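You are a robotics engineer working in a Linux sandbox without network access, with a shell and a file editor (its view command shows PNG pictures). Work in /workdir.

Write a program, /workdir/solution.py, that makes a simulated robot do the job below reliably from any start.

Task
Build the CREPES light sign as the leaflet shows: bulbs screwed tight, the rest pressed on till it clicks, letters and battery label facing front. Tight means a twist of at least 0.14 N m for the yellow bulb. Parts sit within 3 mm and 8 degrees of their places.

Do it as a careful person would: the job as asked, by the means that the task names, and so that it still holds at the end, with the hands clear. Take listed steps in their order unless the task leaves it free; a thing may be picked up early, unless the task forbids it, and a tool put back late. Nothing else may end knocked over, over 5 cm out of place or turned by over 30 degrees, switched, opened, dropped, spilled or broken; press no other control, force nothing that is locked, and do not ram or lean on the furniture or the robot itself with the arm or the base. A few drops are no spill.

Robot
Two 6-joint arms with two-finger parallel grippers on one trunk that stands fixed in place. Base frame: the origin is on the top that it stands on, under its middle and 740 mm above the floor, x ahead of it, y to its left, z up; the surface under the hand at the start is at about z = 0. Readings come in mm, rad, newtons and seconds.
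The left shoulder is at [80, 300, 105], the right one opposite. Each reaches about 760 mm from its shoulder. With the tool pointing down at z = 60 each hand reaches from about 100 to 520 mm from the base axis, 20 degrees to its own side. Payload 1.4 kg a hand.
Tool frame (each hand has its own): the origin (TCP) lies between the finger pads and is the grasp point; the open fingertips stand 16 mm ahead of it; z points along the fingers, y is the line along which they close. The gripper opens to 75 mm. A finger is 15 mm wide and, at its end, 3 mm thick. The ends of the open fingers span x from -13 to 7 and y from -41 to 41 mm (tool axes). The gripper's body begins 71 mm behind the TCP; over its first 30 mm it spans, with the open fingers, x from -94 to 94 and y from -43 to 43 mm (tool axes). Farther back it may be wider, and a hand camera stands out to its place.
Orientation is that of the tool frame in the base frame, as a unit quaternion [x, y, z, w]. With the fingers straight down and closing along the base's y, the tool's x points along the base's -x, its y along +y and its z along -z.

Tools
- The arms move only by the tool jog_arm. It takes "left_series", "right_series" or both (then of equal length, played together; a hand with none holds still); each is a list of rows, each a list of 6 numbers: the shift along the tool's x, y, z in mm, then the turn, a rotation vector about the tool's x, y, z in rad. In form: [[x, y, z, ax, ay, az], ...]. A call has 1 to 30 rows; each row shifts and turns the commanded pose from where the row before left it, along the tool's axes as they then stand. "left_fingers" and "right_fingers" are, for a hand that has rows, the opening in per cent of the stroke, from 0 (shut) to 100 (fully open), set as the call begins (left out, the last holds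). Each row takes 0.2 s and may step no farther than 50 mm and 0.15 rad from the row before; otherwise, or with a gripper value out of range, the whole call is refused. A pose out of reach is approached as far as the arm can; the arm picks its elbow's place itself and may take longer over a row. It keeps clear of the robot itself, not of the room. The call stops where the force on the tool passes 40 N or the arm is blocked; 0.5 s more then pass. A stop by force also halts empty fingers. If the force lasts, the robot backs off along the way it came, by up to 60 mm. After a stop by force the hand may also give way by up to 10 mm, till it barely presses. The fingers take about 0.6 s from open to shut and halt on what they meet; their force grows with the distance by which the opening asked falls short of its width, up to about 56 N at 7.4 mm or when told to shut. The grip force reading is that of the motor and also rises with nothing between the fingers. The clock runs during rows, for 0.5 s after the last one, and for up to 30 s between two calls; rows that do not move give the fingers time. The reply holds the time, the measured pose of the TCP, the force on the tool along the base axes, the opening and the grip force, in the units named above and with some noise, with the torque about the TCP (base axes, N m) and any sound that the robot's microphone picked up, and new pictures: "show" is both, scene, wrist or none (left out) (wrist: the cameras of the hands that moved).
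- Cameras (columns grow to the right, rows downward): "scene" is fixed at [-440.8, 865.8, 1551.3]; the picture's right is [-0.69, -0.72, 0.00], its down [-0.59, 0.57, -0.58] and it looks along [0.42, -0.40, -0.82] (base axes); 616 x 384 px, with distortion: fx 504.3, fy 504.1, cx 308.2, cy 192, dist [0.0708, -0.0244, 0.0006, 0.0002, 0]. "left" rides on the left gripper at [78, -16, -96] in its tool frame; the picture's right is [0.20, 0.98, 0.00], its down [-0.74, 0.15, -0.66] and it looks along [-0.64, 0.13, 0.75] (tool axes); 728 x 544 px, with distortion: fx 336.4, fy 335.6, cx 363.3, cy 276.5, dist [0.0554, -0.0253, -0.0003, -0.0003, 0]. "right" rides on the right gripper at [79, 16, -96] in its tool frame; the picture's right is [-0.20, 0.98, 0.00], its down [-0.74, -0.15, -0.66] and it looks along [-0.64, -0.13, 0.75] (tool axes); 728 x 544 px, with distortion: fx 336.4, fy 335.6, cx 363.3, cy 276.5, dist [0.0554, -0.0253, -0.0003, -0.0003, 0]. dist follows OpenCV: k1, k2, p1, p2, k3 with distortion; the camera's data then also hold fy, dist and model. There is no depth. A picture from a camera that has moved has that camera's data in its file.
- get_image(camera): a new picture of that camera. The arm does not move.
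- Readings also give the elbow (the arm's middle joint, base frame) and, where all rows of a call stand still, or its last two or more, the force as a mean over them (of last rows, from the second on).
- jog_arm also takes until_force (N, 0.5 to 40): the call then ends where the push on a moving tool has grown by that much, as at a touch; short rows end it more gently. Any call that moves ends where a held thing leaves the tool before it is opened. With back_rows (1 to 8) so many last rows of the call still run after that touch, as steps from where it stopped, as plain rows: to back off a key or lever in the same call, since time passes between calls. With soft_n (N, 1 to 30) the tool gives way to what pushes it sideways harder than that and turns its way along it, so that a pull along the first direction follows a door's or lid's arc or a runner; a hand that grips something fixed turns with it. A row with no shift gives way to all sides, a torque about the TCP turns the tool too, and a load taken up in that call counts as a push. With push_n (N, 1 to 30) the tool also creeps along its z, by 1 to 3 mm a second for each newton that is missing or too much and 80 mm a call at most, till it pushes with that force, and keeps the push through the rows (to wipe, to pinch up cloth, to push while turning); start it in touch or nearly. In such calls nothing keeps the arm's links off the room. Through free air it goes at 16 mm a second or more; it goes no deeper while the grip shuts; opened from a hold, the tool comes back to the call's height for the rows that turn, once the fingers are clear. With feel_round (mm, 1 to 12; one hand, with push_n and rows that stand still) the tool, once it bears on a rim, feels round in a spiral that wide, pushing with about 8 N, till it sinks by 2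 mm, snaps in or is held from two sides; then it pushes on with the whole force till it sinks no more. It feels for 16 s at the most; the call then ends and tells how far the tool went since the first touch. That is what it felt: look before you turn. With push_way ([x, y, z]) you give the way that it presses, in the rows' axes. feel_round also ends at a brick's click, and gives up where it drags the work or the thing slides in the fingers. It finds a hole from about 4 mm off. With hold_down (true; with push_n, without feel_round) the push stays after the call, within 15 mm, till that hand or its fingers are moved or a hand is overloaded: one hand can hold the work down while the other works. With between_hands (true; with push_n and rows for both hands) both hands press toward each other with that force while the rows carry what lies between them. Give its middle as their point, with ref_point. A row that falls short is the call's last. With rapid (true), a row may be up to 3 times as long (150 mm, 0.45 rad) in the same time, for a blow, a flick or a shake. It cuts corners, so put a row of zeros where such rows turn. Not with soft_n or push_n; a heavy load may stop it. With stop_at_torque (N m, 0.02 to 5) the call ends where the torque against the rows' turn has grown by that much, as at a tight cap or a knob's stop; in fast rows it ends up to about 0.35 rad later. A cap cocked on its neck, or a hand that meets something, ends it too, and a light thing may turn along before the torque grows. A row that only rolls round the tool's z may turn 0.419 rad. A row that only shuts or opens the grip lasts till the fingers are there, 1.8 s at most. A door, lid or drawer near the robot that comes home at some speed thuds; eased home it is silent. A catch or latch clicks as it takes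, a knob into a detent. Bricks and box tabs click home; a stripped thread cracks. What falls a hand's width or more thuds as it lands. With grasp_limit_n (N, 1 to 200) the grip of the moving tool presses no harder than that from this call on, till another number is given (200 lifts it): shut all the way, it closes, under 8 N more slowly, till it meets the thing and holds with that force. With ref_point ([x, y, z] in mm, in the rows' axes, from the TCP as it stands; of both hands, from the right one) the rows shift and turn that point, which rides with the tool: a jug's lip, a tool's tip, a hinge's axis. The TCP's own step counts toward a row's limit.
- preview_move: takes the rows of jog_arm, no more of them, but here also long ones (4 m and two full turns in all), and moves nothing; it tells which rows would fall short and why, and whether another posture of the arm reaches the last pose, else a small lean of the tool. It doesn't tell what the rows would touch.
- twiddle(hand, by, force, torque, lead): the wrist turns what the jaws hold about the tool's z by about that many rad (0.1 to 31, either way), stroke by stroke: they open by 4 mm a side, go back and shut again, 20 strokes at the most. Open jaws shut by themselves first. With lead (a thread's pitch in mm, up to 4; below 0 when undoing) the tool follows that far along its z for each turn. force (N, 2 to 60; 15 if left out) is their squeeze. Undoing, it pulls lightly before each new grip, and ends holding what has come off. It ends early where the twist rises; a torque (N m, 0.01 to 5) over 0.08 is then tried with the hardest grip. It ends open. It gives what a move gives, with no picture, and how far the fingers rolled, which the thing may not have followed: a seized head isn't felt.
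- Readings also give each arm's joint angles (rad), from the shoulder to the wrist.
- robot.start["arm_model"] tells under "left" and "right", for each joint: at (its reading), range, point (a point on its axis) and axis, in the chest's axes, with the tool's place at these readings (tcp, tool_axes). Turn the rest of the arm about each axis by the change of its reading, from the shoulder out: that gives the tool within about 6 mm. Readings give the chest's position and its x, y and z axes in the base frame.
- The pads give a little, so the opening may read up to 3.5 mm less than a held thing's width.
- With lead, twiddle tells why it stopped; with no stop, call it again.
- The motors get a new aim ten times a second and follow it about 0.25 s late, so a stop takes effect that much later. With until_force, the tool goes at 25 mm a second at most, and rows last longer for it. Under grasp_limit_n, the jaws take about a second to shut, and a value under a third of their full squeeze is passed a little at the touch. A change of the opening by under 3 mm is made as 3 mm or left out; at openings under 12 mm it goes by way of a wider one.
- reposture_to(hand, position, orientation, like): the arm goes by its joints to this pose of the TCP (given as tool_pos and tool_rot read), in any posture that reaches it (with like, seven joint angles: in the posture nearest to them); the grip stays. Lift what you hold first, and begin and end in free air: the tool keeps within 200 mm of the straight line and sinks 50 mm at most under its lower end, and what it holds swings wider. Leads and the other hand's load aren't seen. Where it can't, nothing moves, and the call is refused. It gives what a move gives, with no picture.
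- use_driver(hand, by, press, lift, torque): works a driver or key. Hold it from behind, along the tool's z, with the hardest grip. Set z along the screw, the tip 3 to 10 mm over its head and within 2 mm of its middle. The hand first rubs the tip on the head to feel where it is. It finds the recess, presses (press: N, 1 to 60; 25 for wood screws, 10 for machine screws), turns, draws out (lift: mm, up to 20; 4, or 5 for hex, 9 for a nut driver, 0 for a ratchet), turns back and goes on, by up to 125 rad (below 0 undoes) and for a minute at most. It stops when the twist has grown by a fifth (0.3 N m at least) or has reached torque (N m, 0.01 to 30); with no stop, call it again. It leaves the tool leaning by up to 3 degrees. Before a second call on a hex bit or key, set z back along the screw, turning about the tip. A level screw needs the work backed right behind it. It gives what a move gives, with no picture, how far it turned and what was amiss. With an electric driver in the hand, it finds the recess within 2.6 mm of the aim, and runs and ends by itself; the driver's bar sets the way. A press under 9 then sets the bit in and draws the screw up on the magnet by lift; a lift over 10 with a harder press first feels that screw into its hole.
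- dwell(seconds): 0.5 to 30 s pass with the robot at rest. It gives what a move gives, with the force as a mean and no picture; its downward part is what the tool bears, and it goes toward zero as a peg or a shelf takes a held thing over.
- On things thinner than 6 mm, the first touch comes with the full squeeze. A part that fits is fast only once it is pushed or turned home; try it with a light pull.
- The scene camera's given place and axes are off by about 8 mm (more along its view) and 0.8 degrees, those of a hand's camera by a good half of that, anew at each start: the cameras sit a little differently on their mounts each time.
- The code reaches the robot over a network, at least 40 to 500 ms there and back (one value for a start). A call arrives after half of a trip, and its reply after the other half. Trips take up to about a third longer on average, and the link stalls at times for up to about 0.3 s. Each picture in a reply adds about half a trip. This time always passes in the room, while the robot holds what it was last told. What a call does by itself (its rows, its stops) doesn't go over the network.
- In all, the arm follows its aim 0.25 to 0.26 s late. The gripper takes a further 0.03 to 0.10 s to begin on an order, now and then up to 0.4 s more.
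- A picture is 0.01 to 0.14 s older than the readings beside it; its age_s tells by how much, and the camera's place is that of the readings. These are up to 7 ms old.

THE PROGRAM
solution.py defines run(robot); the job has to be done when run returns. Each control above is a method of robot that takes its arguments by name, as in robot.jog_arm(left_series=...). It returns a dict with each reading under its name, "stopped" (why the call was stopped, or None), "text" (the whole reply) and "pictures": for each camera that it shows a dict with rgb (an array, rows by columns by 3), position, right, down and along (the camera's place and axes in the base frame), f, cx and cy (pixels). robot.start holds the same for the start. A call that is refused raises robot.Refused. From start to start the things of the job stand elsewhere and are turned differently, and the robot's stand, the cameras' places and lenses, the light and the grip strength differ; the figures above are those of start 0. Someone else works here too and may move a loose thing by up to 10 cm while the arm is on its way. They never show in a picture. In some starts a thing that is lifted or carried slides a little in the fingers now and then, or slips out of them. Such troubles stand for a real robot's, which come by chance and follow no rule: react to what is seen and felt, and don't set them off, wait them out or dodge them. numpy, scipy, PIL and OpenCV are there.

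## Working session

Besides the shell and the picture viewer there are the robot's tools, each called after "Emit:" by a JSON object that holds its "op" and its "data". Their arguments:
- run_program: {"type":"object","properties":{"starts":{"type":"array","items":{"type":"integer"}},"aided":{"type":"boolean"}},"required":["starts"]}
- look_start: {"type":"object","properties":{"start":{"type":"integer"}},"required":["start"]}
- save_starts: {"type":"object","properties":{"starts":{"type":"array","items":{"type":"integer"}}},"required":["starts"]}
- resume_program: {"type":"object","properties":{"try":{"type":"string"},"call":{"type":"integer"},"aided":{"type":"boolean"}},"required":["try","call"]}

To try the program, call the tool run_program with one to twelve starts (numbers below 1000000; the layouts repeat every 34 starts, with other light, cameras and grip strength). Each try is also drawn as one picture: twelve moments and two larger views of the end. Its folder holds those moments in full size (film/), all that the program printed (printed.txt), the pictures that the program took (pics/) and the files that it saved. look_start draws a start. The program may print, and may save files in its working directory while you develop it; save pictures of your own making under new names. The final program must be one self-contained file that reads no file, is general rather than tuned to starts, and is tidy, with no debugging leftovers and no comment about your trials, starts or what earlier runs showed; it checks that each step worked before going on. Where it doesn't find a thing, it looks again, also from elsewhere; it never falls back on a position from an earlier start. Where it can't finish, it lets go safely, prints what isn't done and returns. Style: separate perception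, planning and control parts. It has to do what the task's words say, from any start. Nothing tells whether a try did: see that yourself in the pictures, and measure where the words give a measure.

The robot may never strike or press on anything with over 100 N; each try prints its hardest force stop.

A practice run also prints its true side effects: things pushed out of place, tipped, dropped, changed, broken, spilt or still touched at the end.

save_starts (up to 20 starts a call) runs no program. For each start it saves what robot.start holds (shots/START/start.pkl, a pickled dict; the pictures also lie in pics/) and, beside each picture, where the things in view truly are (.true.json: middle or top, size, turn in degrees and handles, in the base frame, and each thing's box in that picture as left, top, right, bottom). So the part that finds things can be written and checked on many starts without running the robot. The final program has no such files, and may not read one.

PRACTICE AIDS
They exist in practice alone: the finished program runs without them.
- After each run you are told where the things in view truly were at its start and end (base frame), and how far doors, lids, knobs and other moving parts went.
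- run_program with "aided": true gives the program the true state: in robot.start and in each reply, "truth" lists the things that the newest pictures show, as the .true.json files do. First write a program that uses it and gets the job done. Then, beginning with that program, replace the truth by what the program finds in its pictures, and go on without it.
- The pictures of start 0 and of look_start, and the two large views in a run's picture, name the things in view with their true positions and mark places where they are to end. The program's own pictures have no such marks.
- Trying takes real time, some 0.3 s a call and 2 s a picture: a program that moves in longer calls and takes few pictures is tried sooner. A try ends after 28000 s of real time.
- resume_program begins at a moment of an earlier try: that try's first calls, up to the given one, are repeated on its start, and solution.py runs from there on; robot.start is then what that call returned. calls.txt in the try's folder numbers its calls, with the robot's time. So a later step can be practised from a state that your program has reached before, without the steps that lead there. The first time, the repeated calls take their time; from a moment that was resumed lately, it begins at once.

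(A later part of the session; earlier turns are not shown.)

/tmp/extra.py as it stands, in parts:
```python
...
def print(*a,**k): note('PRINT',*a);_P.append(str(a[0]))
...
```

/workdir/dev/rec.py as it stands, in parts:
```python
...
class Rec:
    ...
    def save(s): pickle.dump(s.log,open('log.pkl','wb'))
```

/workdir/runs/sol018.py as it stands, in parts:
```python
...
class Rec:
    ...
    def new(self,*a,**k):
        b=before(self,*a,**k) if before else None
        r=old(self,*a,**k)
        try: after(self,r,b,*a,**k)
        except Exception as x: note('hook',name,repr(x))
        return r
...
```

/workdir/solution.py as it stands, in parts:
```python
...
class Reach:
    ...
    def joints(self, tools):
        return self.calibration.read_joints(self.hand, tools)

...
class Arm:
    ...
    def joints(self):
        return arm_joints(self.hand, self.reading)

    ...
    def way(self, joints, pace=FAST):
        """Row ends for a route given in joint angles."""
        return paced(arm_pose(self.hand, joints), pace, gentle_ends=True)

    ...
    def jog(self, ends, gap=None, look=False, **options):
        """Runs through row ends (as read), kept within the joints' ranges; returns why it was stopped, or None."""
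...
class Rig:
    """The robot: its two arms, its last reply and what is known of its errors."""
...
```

View /workdir/pics/ends2.png

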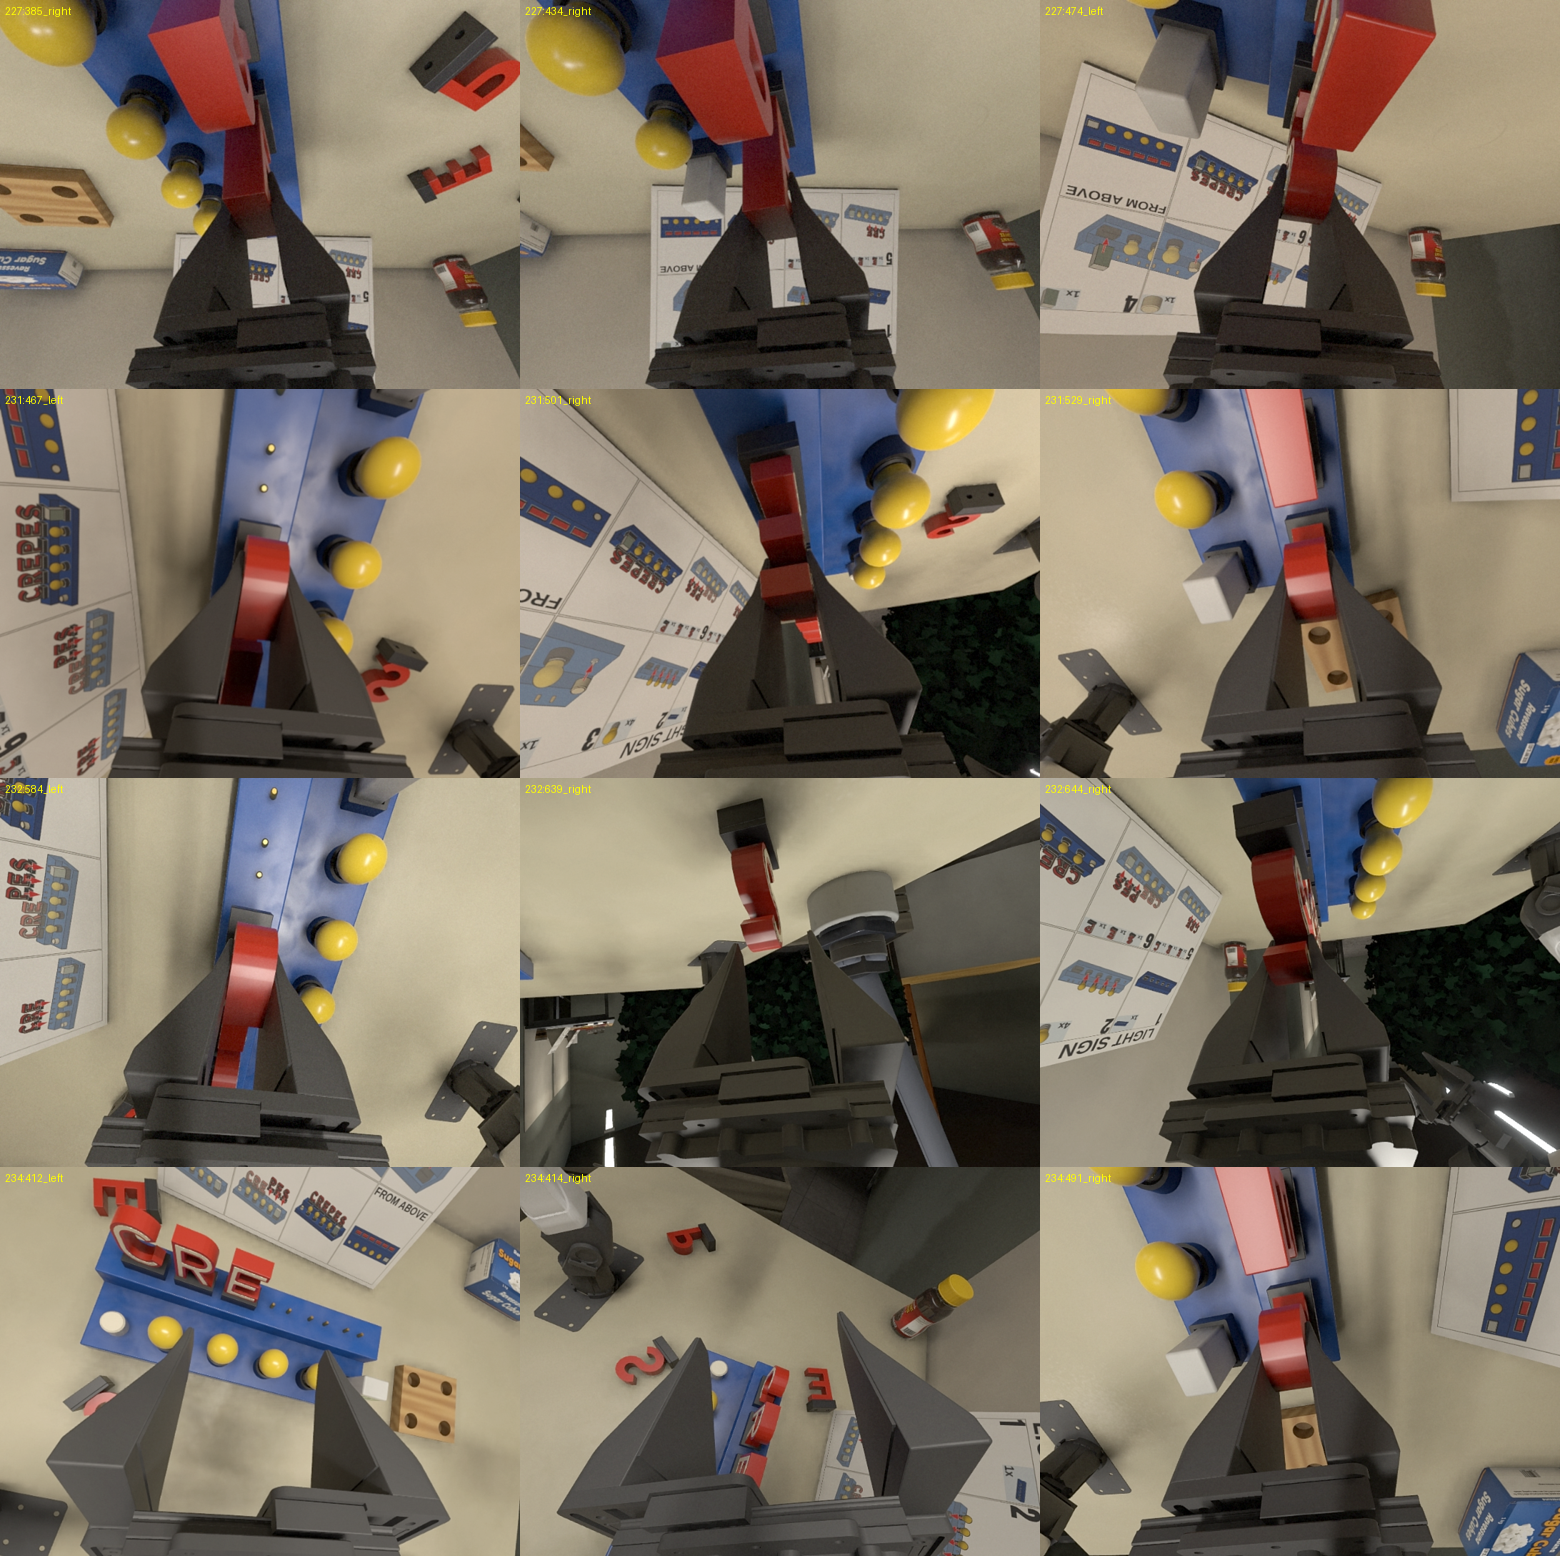

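```bash
cd /workdir; cp solution.py runs/final_clean.py; cp runs/final_clean.py dev/inspect_sol.py; cat >> dev/inspect_sol.py <<'E'


def run(robot):
    rig, seen = Rig(robot), {}
    for hand, turns in (("right", (-1.0, -1.6)), ("left", (0.4, 1.2))):
        arm = rig.arms[hand]
        for angle in turns:
            goal = arm.joints.copy()
            goal[0] = angle
            arm.jog(arm.way(np.linspace(arm.joints, goal, 20)))
    reply = robot.get_image(camera="scene")
    for thing in reply.get("truth") or []:
        print({k: v for k, v in thing.items() if k in ("name", "middle", "turn", "turned", "turn_deg")})
E
cp dev/inspect_sol.py solution.py; python3 -m py_compile solution.py
```

```text
(no output)
```

Emit:
{"op": "resume_program", "data": {"try": "021_start234", "call": 442, "aided": true}}

```text
start 234: the program ran to its end; ended at 1412 s after 5 calls; force stops 0; side effects: none; picture: runs/022_start234/film.png
truly, at the start (base frame, mm): sign base middle [376.0, 52.0, 37.0], turned -87.0 degrees; yellow bulb middle [335.0, -278.0, 37.0], turned -85.0 degrees; yellow bulb middle [411.0, -271.0, 37.0], turned -85.0 degrees; yellow bulb middle [343.0, -354.0, 37.0], turned -85.0 degrees; yellow bulb middle [418.0, -347.0, 37.0], turned -85.0 degrees; dimmer knob middle [238.0, -190.0, 11.0], turned -9.0 degrees; battery pack middle [569.0, -250.0, 14.0], turned 34.0 degrees; letter c block middle [410.0, 328.0, 13.0], turned -83.0 degrees; letter r block middle [197.0, 59.0, 13.0], turned 65.0 degrees; letter e block middle [382.0, 474.0, 13.0], turned 54.0 degrees; letter p block middle [148.0, 487.0, 13.0], turned -39.0 degrees; letter e block middle [518.0, 285.0, 13.0], turned -158.0 degrees; letter s block middle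 [214.0, 196.0, 13.0], turned -31.0 degrees; bulb block middle [377.0, -312.0, 11.0], turned -85.0 degrees; leaflet middle [661.0, 50.0, 133.0], turned -90.0 degrees; sugar box middle [707.0, -470.0, 27.0], turned -95.0 degrees
truly, at the end (base frame, mm): sign base middle [376.0, 52.0, 37.0], turned -87.0 degrees; yellow bulb middle [329.0, 157.0, 63.0], turned 128.0 degrees; yellow bulb middle [338.0, 13.0, 63.0], turned 172.0 degrees; yellow bulb middle [334.0, 85.0, 63.0], turned -141.0 degrees; yellow bulb middle [342.0, -59.0, 63.0], turned -143.0 degrees; dimmer knob middle [325.0, 224.0, 44.0], turned 21.0 degrees; battery pack middle [347.0, -130.0, 68.0], turned -87.0 degrees; letter c block middle [411.0, 209.0, 105.0], turned -87.0 degrees; letter r block middle [415.0, 147.0, 106.0], turned -86.0 degrees; letter e block middle [419.0, 85.0, 106.0], turned -87.0 degrees; letter p block middle [423.0, 23.0, 106.0], turned -87.0 degrees; letter e block middle [426.0, -38.0, 106.0], turned -87.0 degrees; letter s block middle [430.0, -100.0, 106.0], turned -86.0 degrees
{'name': 'sign base'}
{'name': 'yellow bulb'}
{'name': 'yellow bulb'}
{'name': 'yellow bulb'}
{'name': 'yellow bulb'}
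{'name': 'dimmer knob'}
{'name': 'battery pack'}
{'name': 'letter c block'}
{'name': 'letter r block'}
{'name': 'letter e block'}
{'name': 'letter p block'}
{'name': 'letter e block'}
{'name': 'letter s block'}
```

```bash
cd /workdir; cp runs/final_clean.py solution.py; ls runs | tail -30 | grep -v 021_
```

```text
020_start179
020_start183
020_start187
020_start189
020_start190
020_start191
020_start199
022_start234
final_clean.py
sol013.py
sol014.py
sol015.py
sol016.py
sol018.py
sol021.py
src018
src020
src021
```

```bash
cd /workdir; python3 - <<'E'
import glob, cv2, numpy as np
from PIL import Image, ImageDraw
out=[]
for s in (231,):
    sc=[]
    for f in sorted(glob.glob(f'/workdir/runs/021_start{s}/pics/*.png')):
        im=cv2.imread(f); h=cv2.cvtColor(im,cv2.COLOR_BGR2HSV)
        g=((h[...,0]>50)&(h[...,0]<90)&(h[...,1]>70)&(h[...,2]>50)).sum()
        sc.append((f.split('/')[-1][:-4],int(g)))
    print([x for x in sc[-110:] if x[1]>30])
fs=sorted(glob.glob('/workdir/runs/021_start231/film/*.png'))[-4:]
W=Image.new('RGB',(1400,1000))
for k,f in enumerate(fs):
    im=Image.open(f).convert('RGB').crop((240,120,450,270)).resize((700,500),Image.LANCZOS)
    ImageDraw.Draw(im).text((5,5),f.split('/')[-1],fill='yellow'); W.paste(im,(700*(k%2),500*(k//2)))
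W.save('/workdir/pics/a.png')
E
cp dev/inspect_sol.py solution.py
```

```text
[('331_right', 913), ('335_right', 511), ('336_right', 365), ('337_right', 400), ('338_right', 286), ('339_right', 389), ('368_left', 46), ('369_left', 47), ('519_right', 1169), ('520_right', 1135)]
```

Emit:
{"op": "resume_program", "data": {"try": "021_start232", "call": 593, "aided": true}}

```text
start 232: the program ran to its end; ended at 1903 s after 5 calls; force stops 0; side effects: none; picture: runs/023_start232/film.png
truly, at the start (base frame, mm): sign base middle [412.0, 150.0, 37.0], turned -90.0 degrees; yellow bulb middle [405.0, -144.0, 37.0], turned -86.0 degrees; yellow bulb middle [481.0, -140.0, 37.0], turned -86.0 degrees; yellow bulb middle [410.0, -220.0, 37.0], turned -86.0 degrees; yellow bulb middle [486.0, -216.0, 37.0], turned -86.0 degrees; dimmer knob middle [568.0, -7.0, 11.0], turned -158.0 degrees; battery pack middle [238.0, -211.0, 14.0], turned -1.0 degrees; letter r block middle [547.0, 246.0, 13.0], turned -167.0 degrees; letter e block middle [385.0, 469.0, 13.0], turned 85.0 degrees; letter p block middle [209.0, 126.0, 13.0], turned -61.0 degrees; letter e block middle [426.0, 608.0, 13.0], turned 60.0 degrees; letter s block middle [582.0, 445.0, 13.0], turned -58.0 degrees; bulb block middle [446.0, -180.0, 11.0], turned -86.0 degrees; leaflet middle [717.0, 86.0, 133.0], turned -91.0 degrees; sugar box middle [757.0, -370.0, 27.0], turned -95.0 degrees
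truly, at the end (base frame, mm): sign base middle [411.0, 150.0, 37.0], turned -90.0 degrees; yellow bulb middle [371.0, 258.0, 63.0], turned -102.0 degrees; yellow bulb middle [372.0, 42.0, 63.0], turned -54.0 degrees; yellow bulb middle [371.0, 186.0, 63.0], turned -70.0 degrees; dimmer knob middle [371.0, 325.0, 44.0], turned -150.0 degrees; battery pack middle [371.0, -30.0, 68.0], turned -90.0 degrees; letter c block middle [456.0, 305.0, 105.0], turned -90.0 degrees; letter r block middle [456.0, 243.0, 106.0], turned -90.0 degrees; letter e block middle [456.0, 181.0, 106.0], turned -90.0 degrees; letter p block middle [456.0, 119.0, 106.0], turned -90.0 degrees; letter e block middle [457.0, 57.0, 106.0], turned -90.0 degrees; letter s block middle [457.0, -5.0, 106.0], turned -89.0 degrees
{'name': 'sign base'}
{'name': 'yellow bulb'}
{'name': 'yellow bulb'}
{'name': 'yellow bulb'}
{'name': 'yellow bulb'}
{'name': 'dimmer knob'}
{'name': 'battery pack'}
{'name': 'letter c block'}
{'name': 'letter r block'}
{'name': 'letter e block'}
{'name': 'letter p block'}
{'name': 'letter e block'}
{'name': 'letter s block'}
```

```bash
cd /workdir; cp runs/final_clean.py solution.py
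```

```text
(no output)
```

View /workdir/pics/a.png

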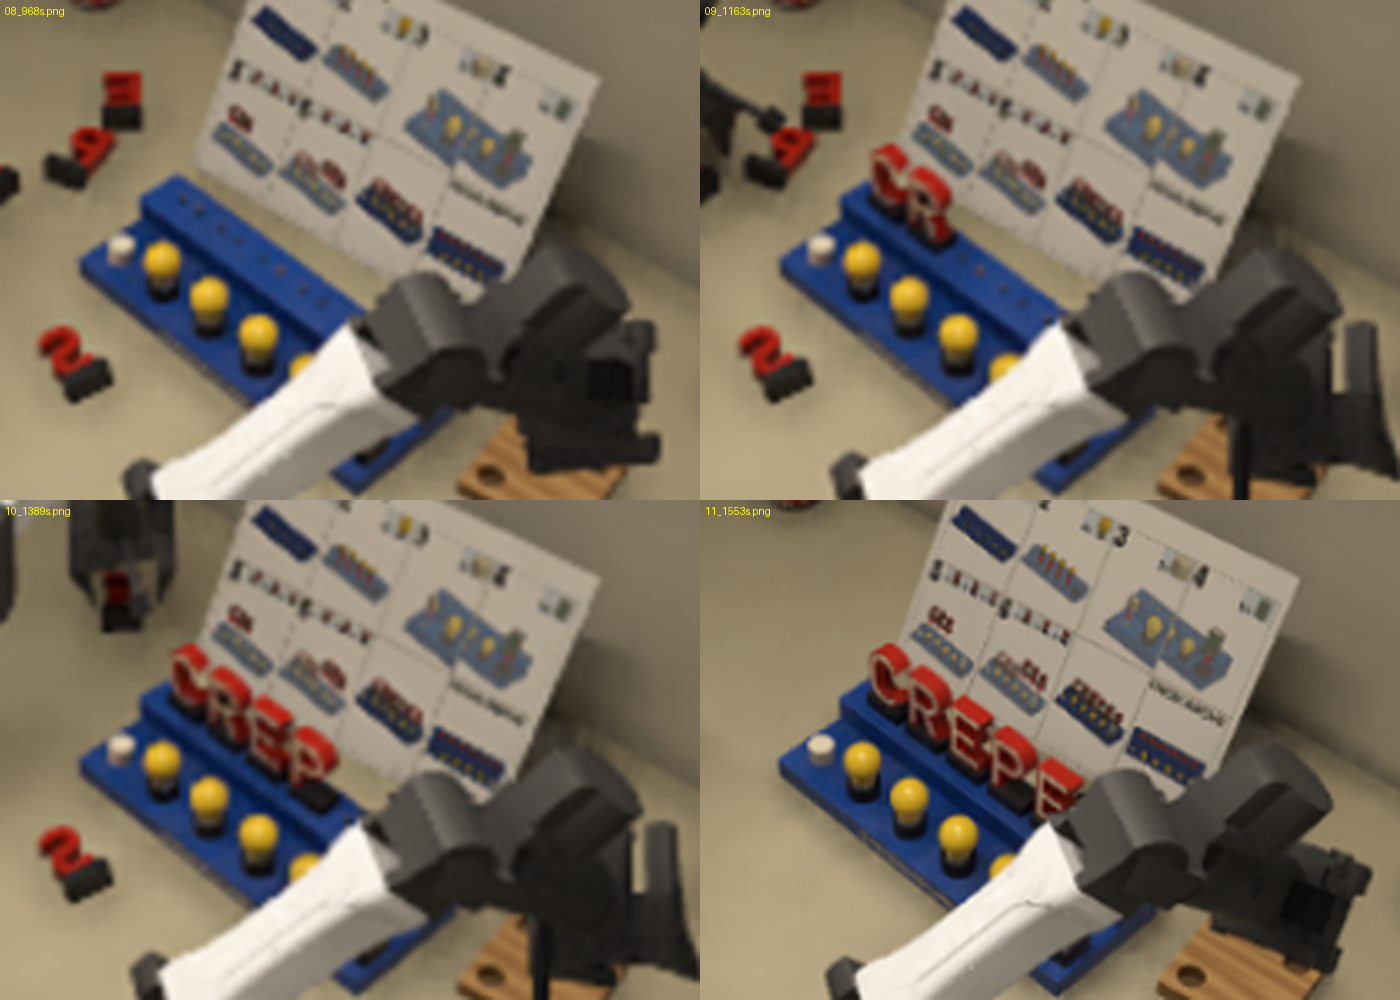

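```bash
cd /workdir; python3 - <<'E'
from PIL import Image, ImageDraw
P=[(231,'339_right'),(231,'368_left'),(231,'519_right'),(236,'483_left'),(236,'530_left'),(227,'405_right')]
w,h=600,448
W=Image.new('RGB',(3*w,2*h))
for k,(s,n) in enumerate(P):
    im=Image.open(f'/workdir/runs/021_start{s}/pics/{n}.png').convert('RGB').point(lambda v:min(255,int(255*(v/255)**0.75))).resize((w,h))
    ImageDraw.Draw(im).text((5,5),f'{s}:{n}',fill='yellow')
    W.paste(im,(w*(k%3),h*(k//3)))
W.save('/workdir/pics/ends3.png')
E
cmp solution.py runs/021_start226/solution.py && echo "solution.py is the tested file"; cat runs/021_start*/printed.txt | sed 's/^[^:]*: //' | sed -E 's/the (C|R|E|P|S|battery|knob|bulb) /the X /' | sort | uniq -c; grep -l "slipped out" runs/021_start*/printed.txt
```

```text
solution.py is the tested file
     12 The sign is built.
      3 no way was found to bring the X to its place
      1 the X could not be lined up
      1 the X did not click home
      2 the X has slid too far in the fingers
      1 the X has slid too far to be put down there
      5 the X is not where it was
      6 the X slipped out of the fingers
      2 the X was not gripped
runs/021_start227/printed.txt
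runs/021_start229/printed.txt
runs/021_start230/printed.txt
runs/021_start232/printed.txt
runs/021_start235/printed.txt
runs/021_start236/printed.txt
```

View /workdir/pics/ends3.png

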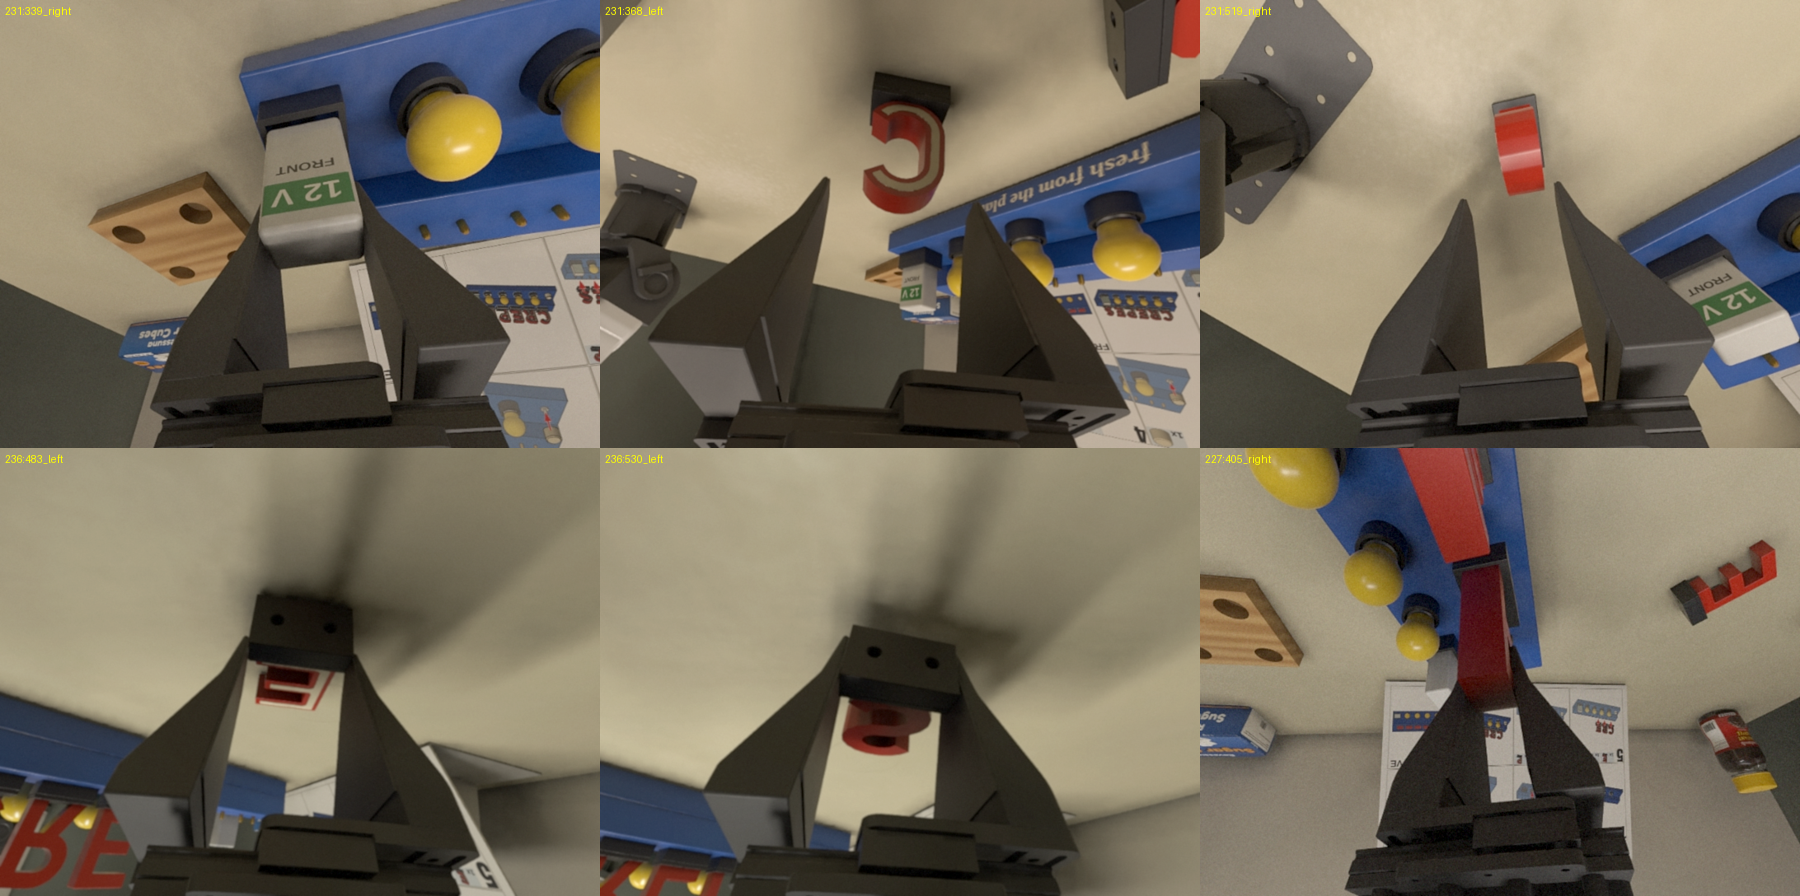

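```bash
cd /workdir; python3 - <<'E'
import numpy as np
# base; bulbs; knob; battery; letters in C R E P E S order (None = hidden)
D={226:((362,50,-90),[(322,158),(322,14),(322,86),(322,-58)],(322,225),(323,-130,-90),[(407,205,-89),(407,143,-89),(407,81,-90),(407,19,-90),(407,-43,-90),(407,-105,-90)]),
227:((320,-67,19),[(231,-140),(435,-70)],(168,-162),(502,-47,19),[(159,-75,19),(217,-55,19),None,None,(393,6,19),(452,26,19)]),
228:((423,158,-92),[(384,195),(380,51),(386,267),(382,123)],(388,334),(377,-20,-92),[(472,312,-92),(470,250,-92),(469,188,-91),(467,126,-92),(465,64,-92),(463,2,-91)]),
229:((286,6,127),[(297,58),(254,116),(340,0),(382,-57)],(422,-111),(212,173,128),[(342,-146,127),(305,-96,126),(268,-46,127),(231,4,127),(194,54,127),(158,103,127)]),
230:((308,74,0),[(344,35),(416,35),(272,34),(200,34)],(133,33),(486,35,0),[(152,118,0),(214,119,0),(276,119,0),(338,120,0),(400,120,0),(462,120,0)]),
231:((406,58,-93),[(373,169),(364,25),(368,97),(360,-47)],(377,235),None,[(460,210,-94),(457,149,-93),(453,87,-94),(449,25,-93),(446,-37,-93),(442,-99,-93)]),
232:((411,150,-90),[(371,258),(372,42),(371,186),(371,114)],(371,325),(371,-30,-90),[(456,305,-90),(456,243,-90),(456,181,-90),(456,119,-90),(457,57,-90),(457,-5,-89)]),
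234:((376,52,-87),[(329,157),(338,13),(334,85),(342,-59)],(325,224),(347,-130,-87),[(411,209,-87),(415,147,-86),(419,85,-87),(423,23,-87),(426,-38,-87),(430,-100,-86)]),
235:((298,-1,27),[(412,13),(284,-53),(348,-20),(220,-86)],(160,-116),(475,45,27),[(139,-31,27),(194,-3,28),(250,25,27),(305,53,27),(360,82,27),(415,110,27)]),
236:((303,20,-23),[(320,-30),(386,-59)],(126,52),(451,-87,-23),[(178,122,-23),(235,98,-23),(292,74,-24),(349,50,-23),(406,25,-23),(463,1,-23)]),
207:((370,-95,-139),[(425,6),(316,-88),(370,-41),(262,-136)],(475,51),(209,-183,-139),[(516,-27,-139),(469,-67,-138),(423,-108,-139),(376,-149,-139),(329,-190,-139),(283,-231,-139)]),
210:((366,-90,5),[(405,-126),(262,-139),(477,-120),(334,-133)],(195,-145),(547,-114,5),[(208,-59,5),(269,-53,5),(331,-48,5),(393,-42,5),(455,-37,5),(516,-31,5)])}
from scipy.optimize import minimize_scalar
n=0
for s,(b,bu,k,ba,le) in D.items():
    def errs(a):
        c,si=np.cos(np.radians(a)),np.sin(np.radians(a)); R=np.array([[c,si],[-si,c]])
        f=lambda p:R@(np.array(p[:2],float)-b[:2])
        e=[min(np.linalg.norm(f(p)-[x,-40]) for x in(-108,-36,36,108)) for p in bu]+[np.linalg.norm(f(k)-[-176,-40])]
        if ba: e.append(np.linalg.norm(f(ba)-[180,-40]))
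        return np.array(e+[np.linalg.norm(f(p)-[62*(i-2.5),45]) for i,p in enumerate(le) if p])
    a=minimize_scalar(lambda a:(errs(a)**2).sum(),bounds=(b[2]-.5,b[2]+.5),method='bounded').x
    e=errs(a); n+=len(e)
    print(s,len(e),'parts, worst %.1f mm'%e.max(),'worst turn',max(abs(p[2]-b[2]) for p in [ba]+le if p))
print(n)
E
cmp solution.py runs/final_clean.py && echo final in place
```

```text
226 12 parts, worst 1.0 mm worst turn 1
227 8 parts, worst 1.5 mm worst turn 0
228 12 parts, worst 1.1 mm worst turn 1
229 12 parts, worst 1.7 mm worst turn 1
230 12 parts, worst 2.3 mm worst turn 0
231 11 parts, worst 1.2 mm worst turn 1
232 12 parts, worst 1.0 mm worst turn 1
234 12 parts, worst 1.3 mm worst turn 1
235 12 parts, worst 1.5 mm worst turn 1
236 10 parts, worst 1.9 mm worst turn 1
207 12 parts, worst 1.0 mm worst turn 1
210 12 parts, worst 1.8 mm worst turn 0
137
final in place
```

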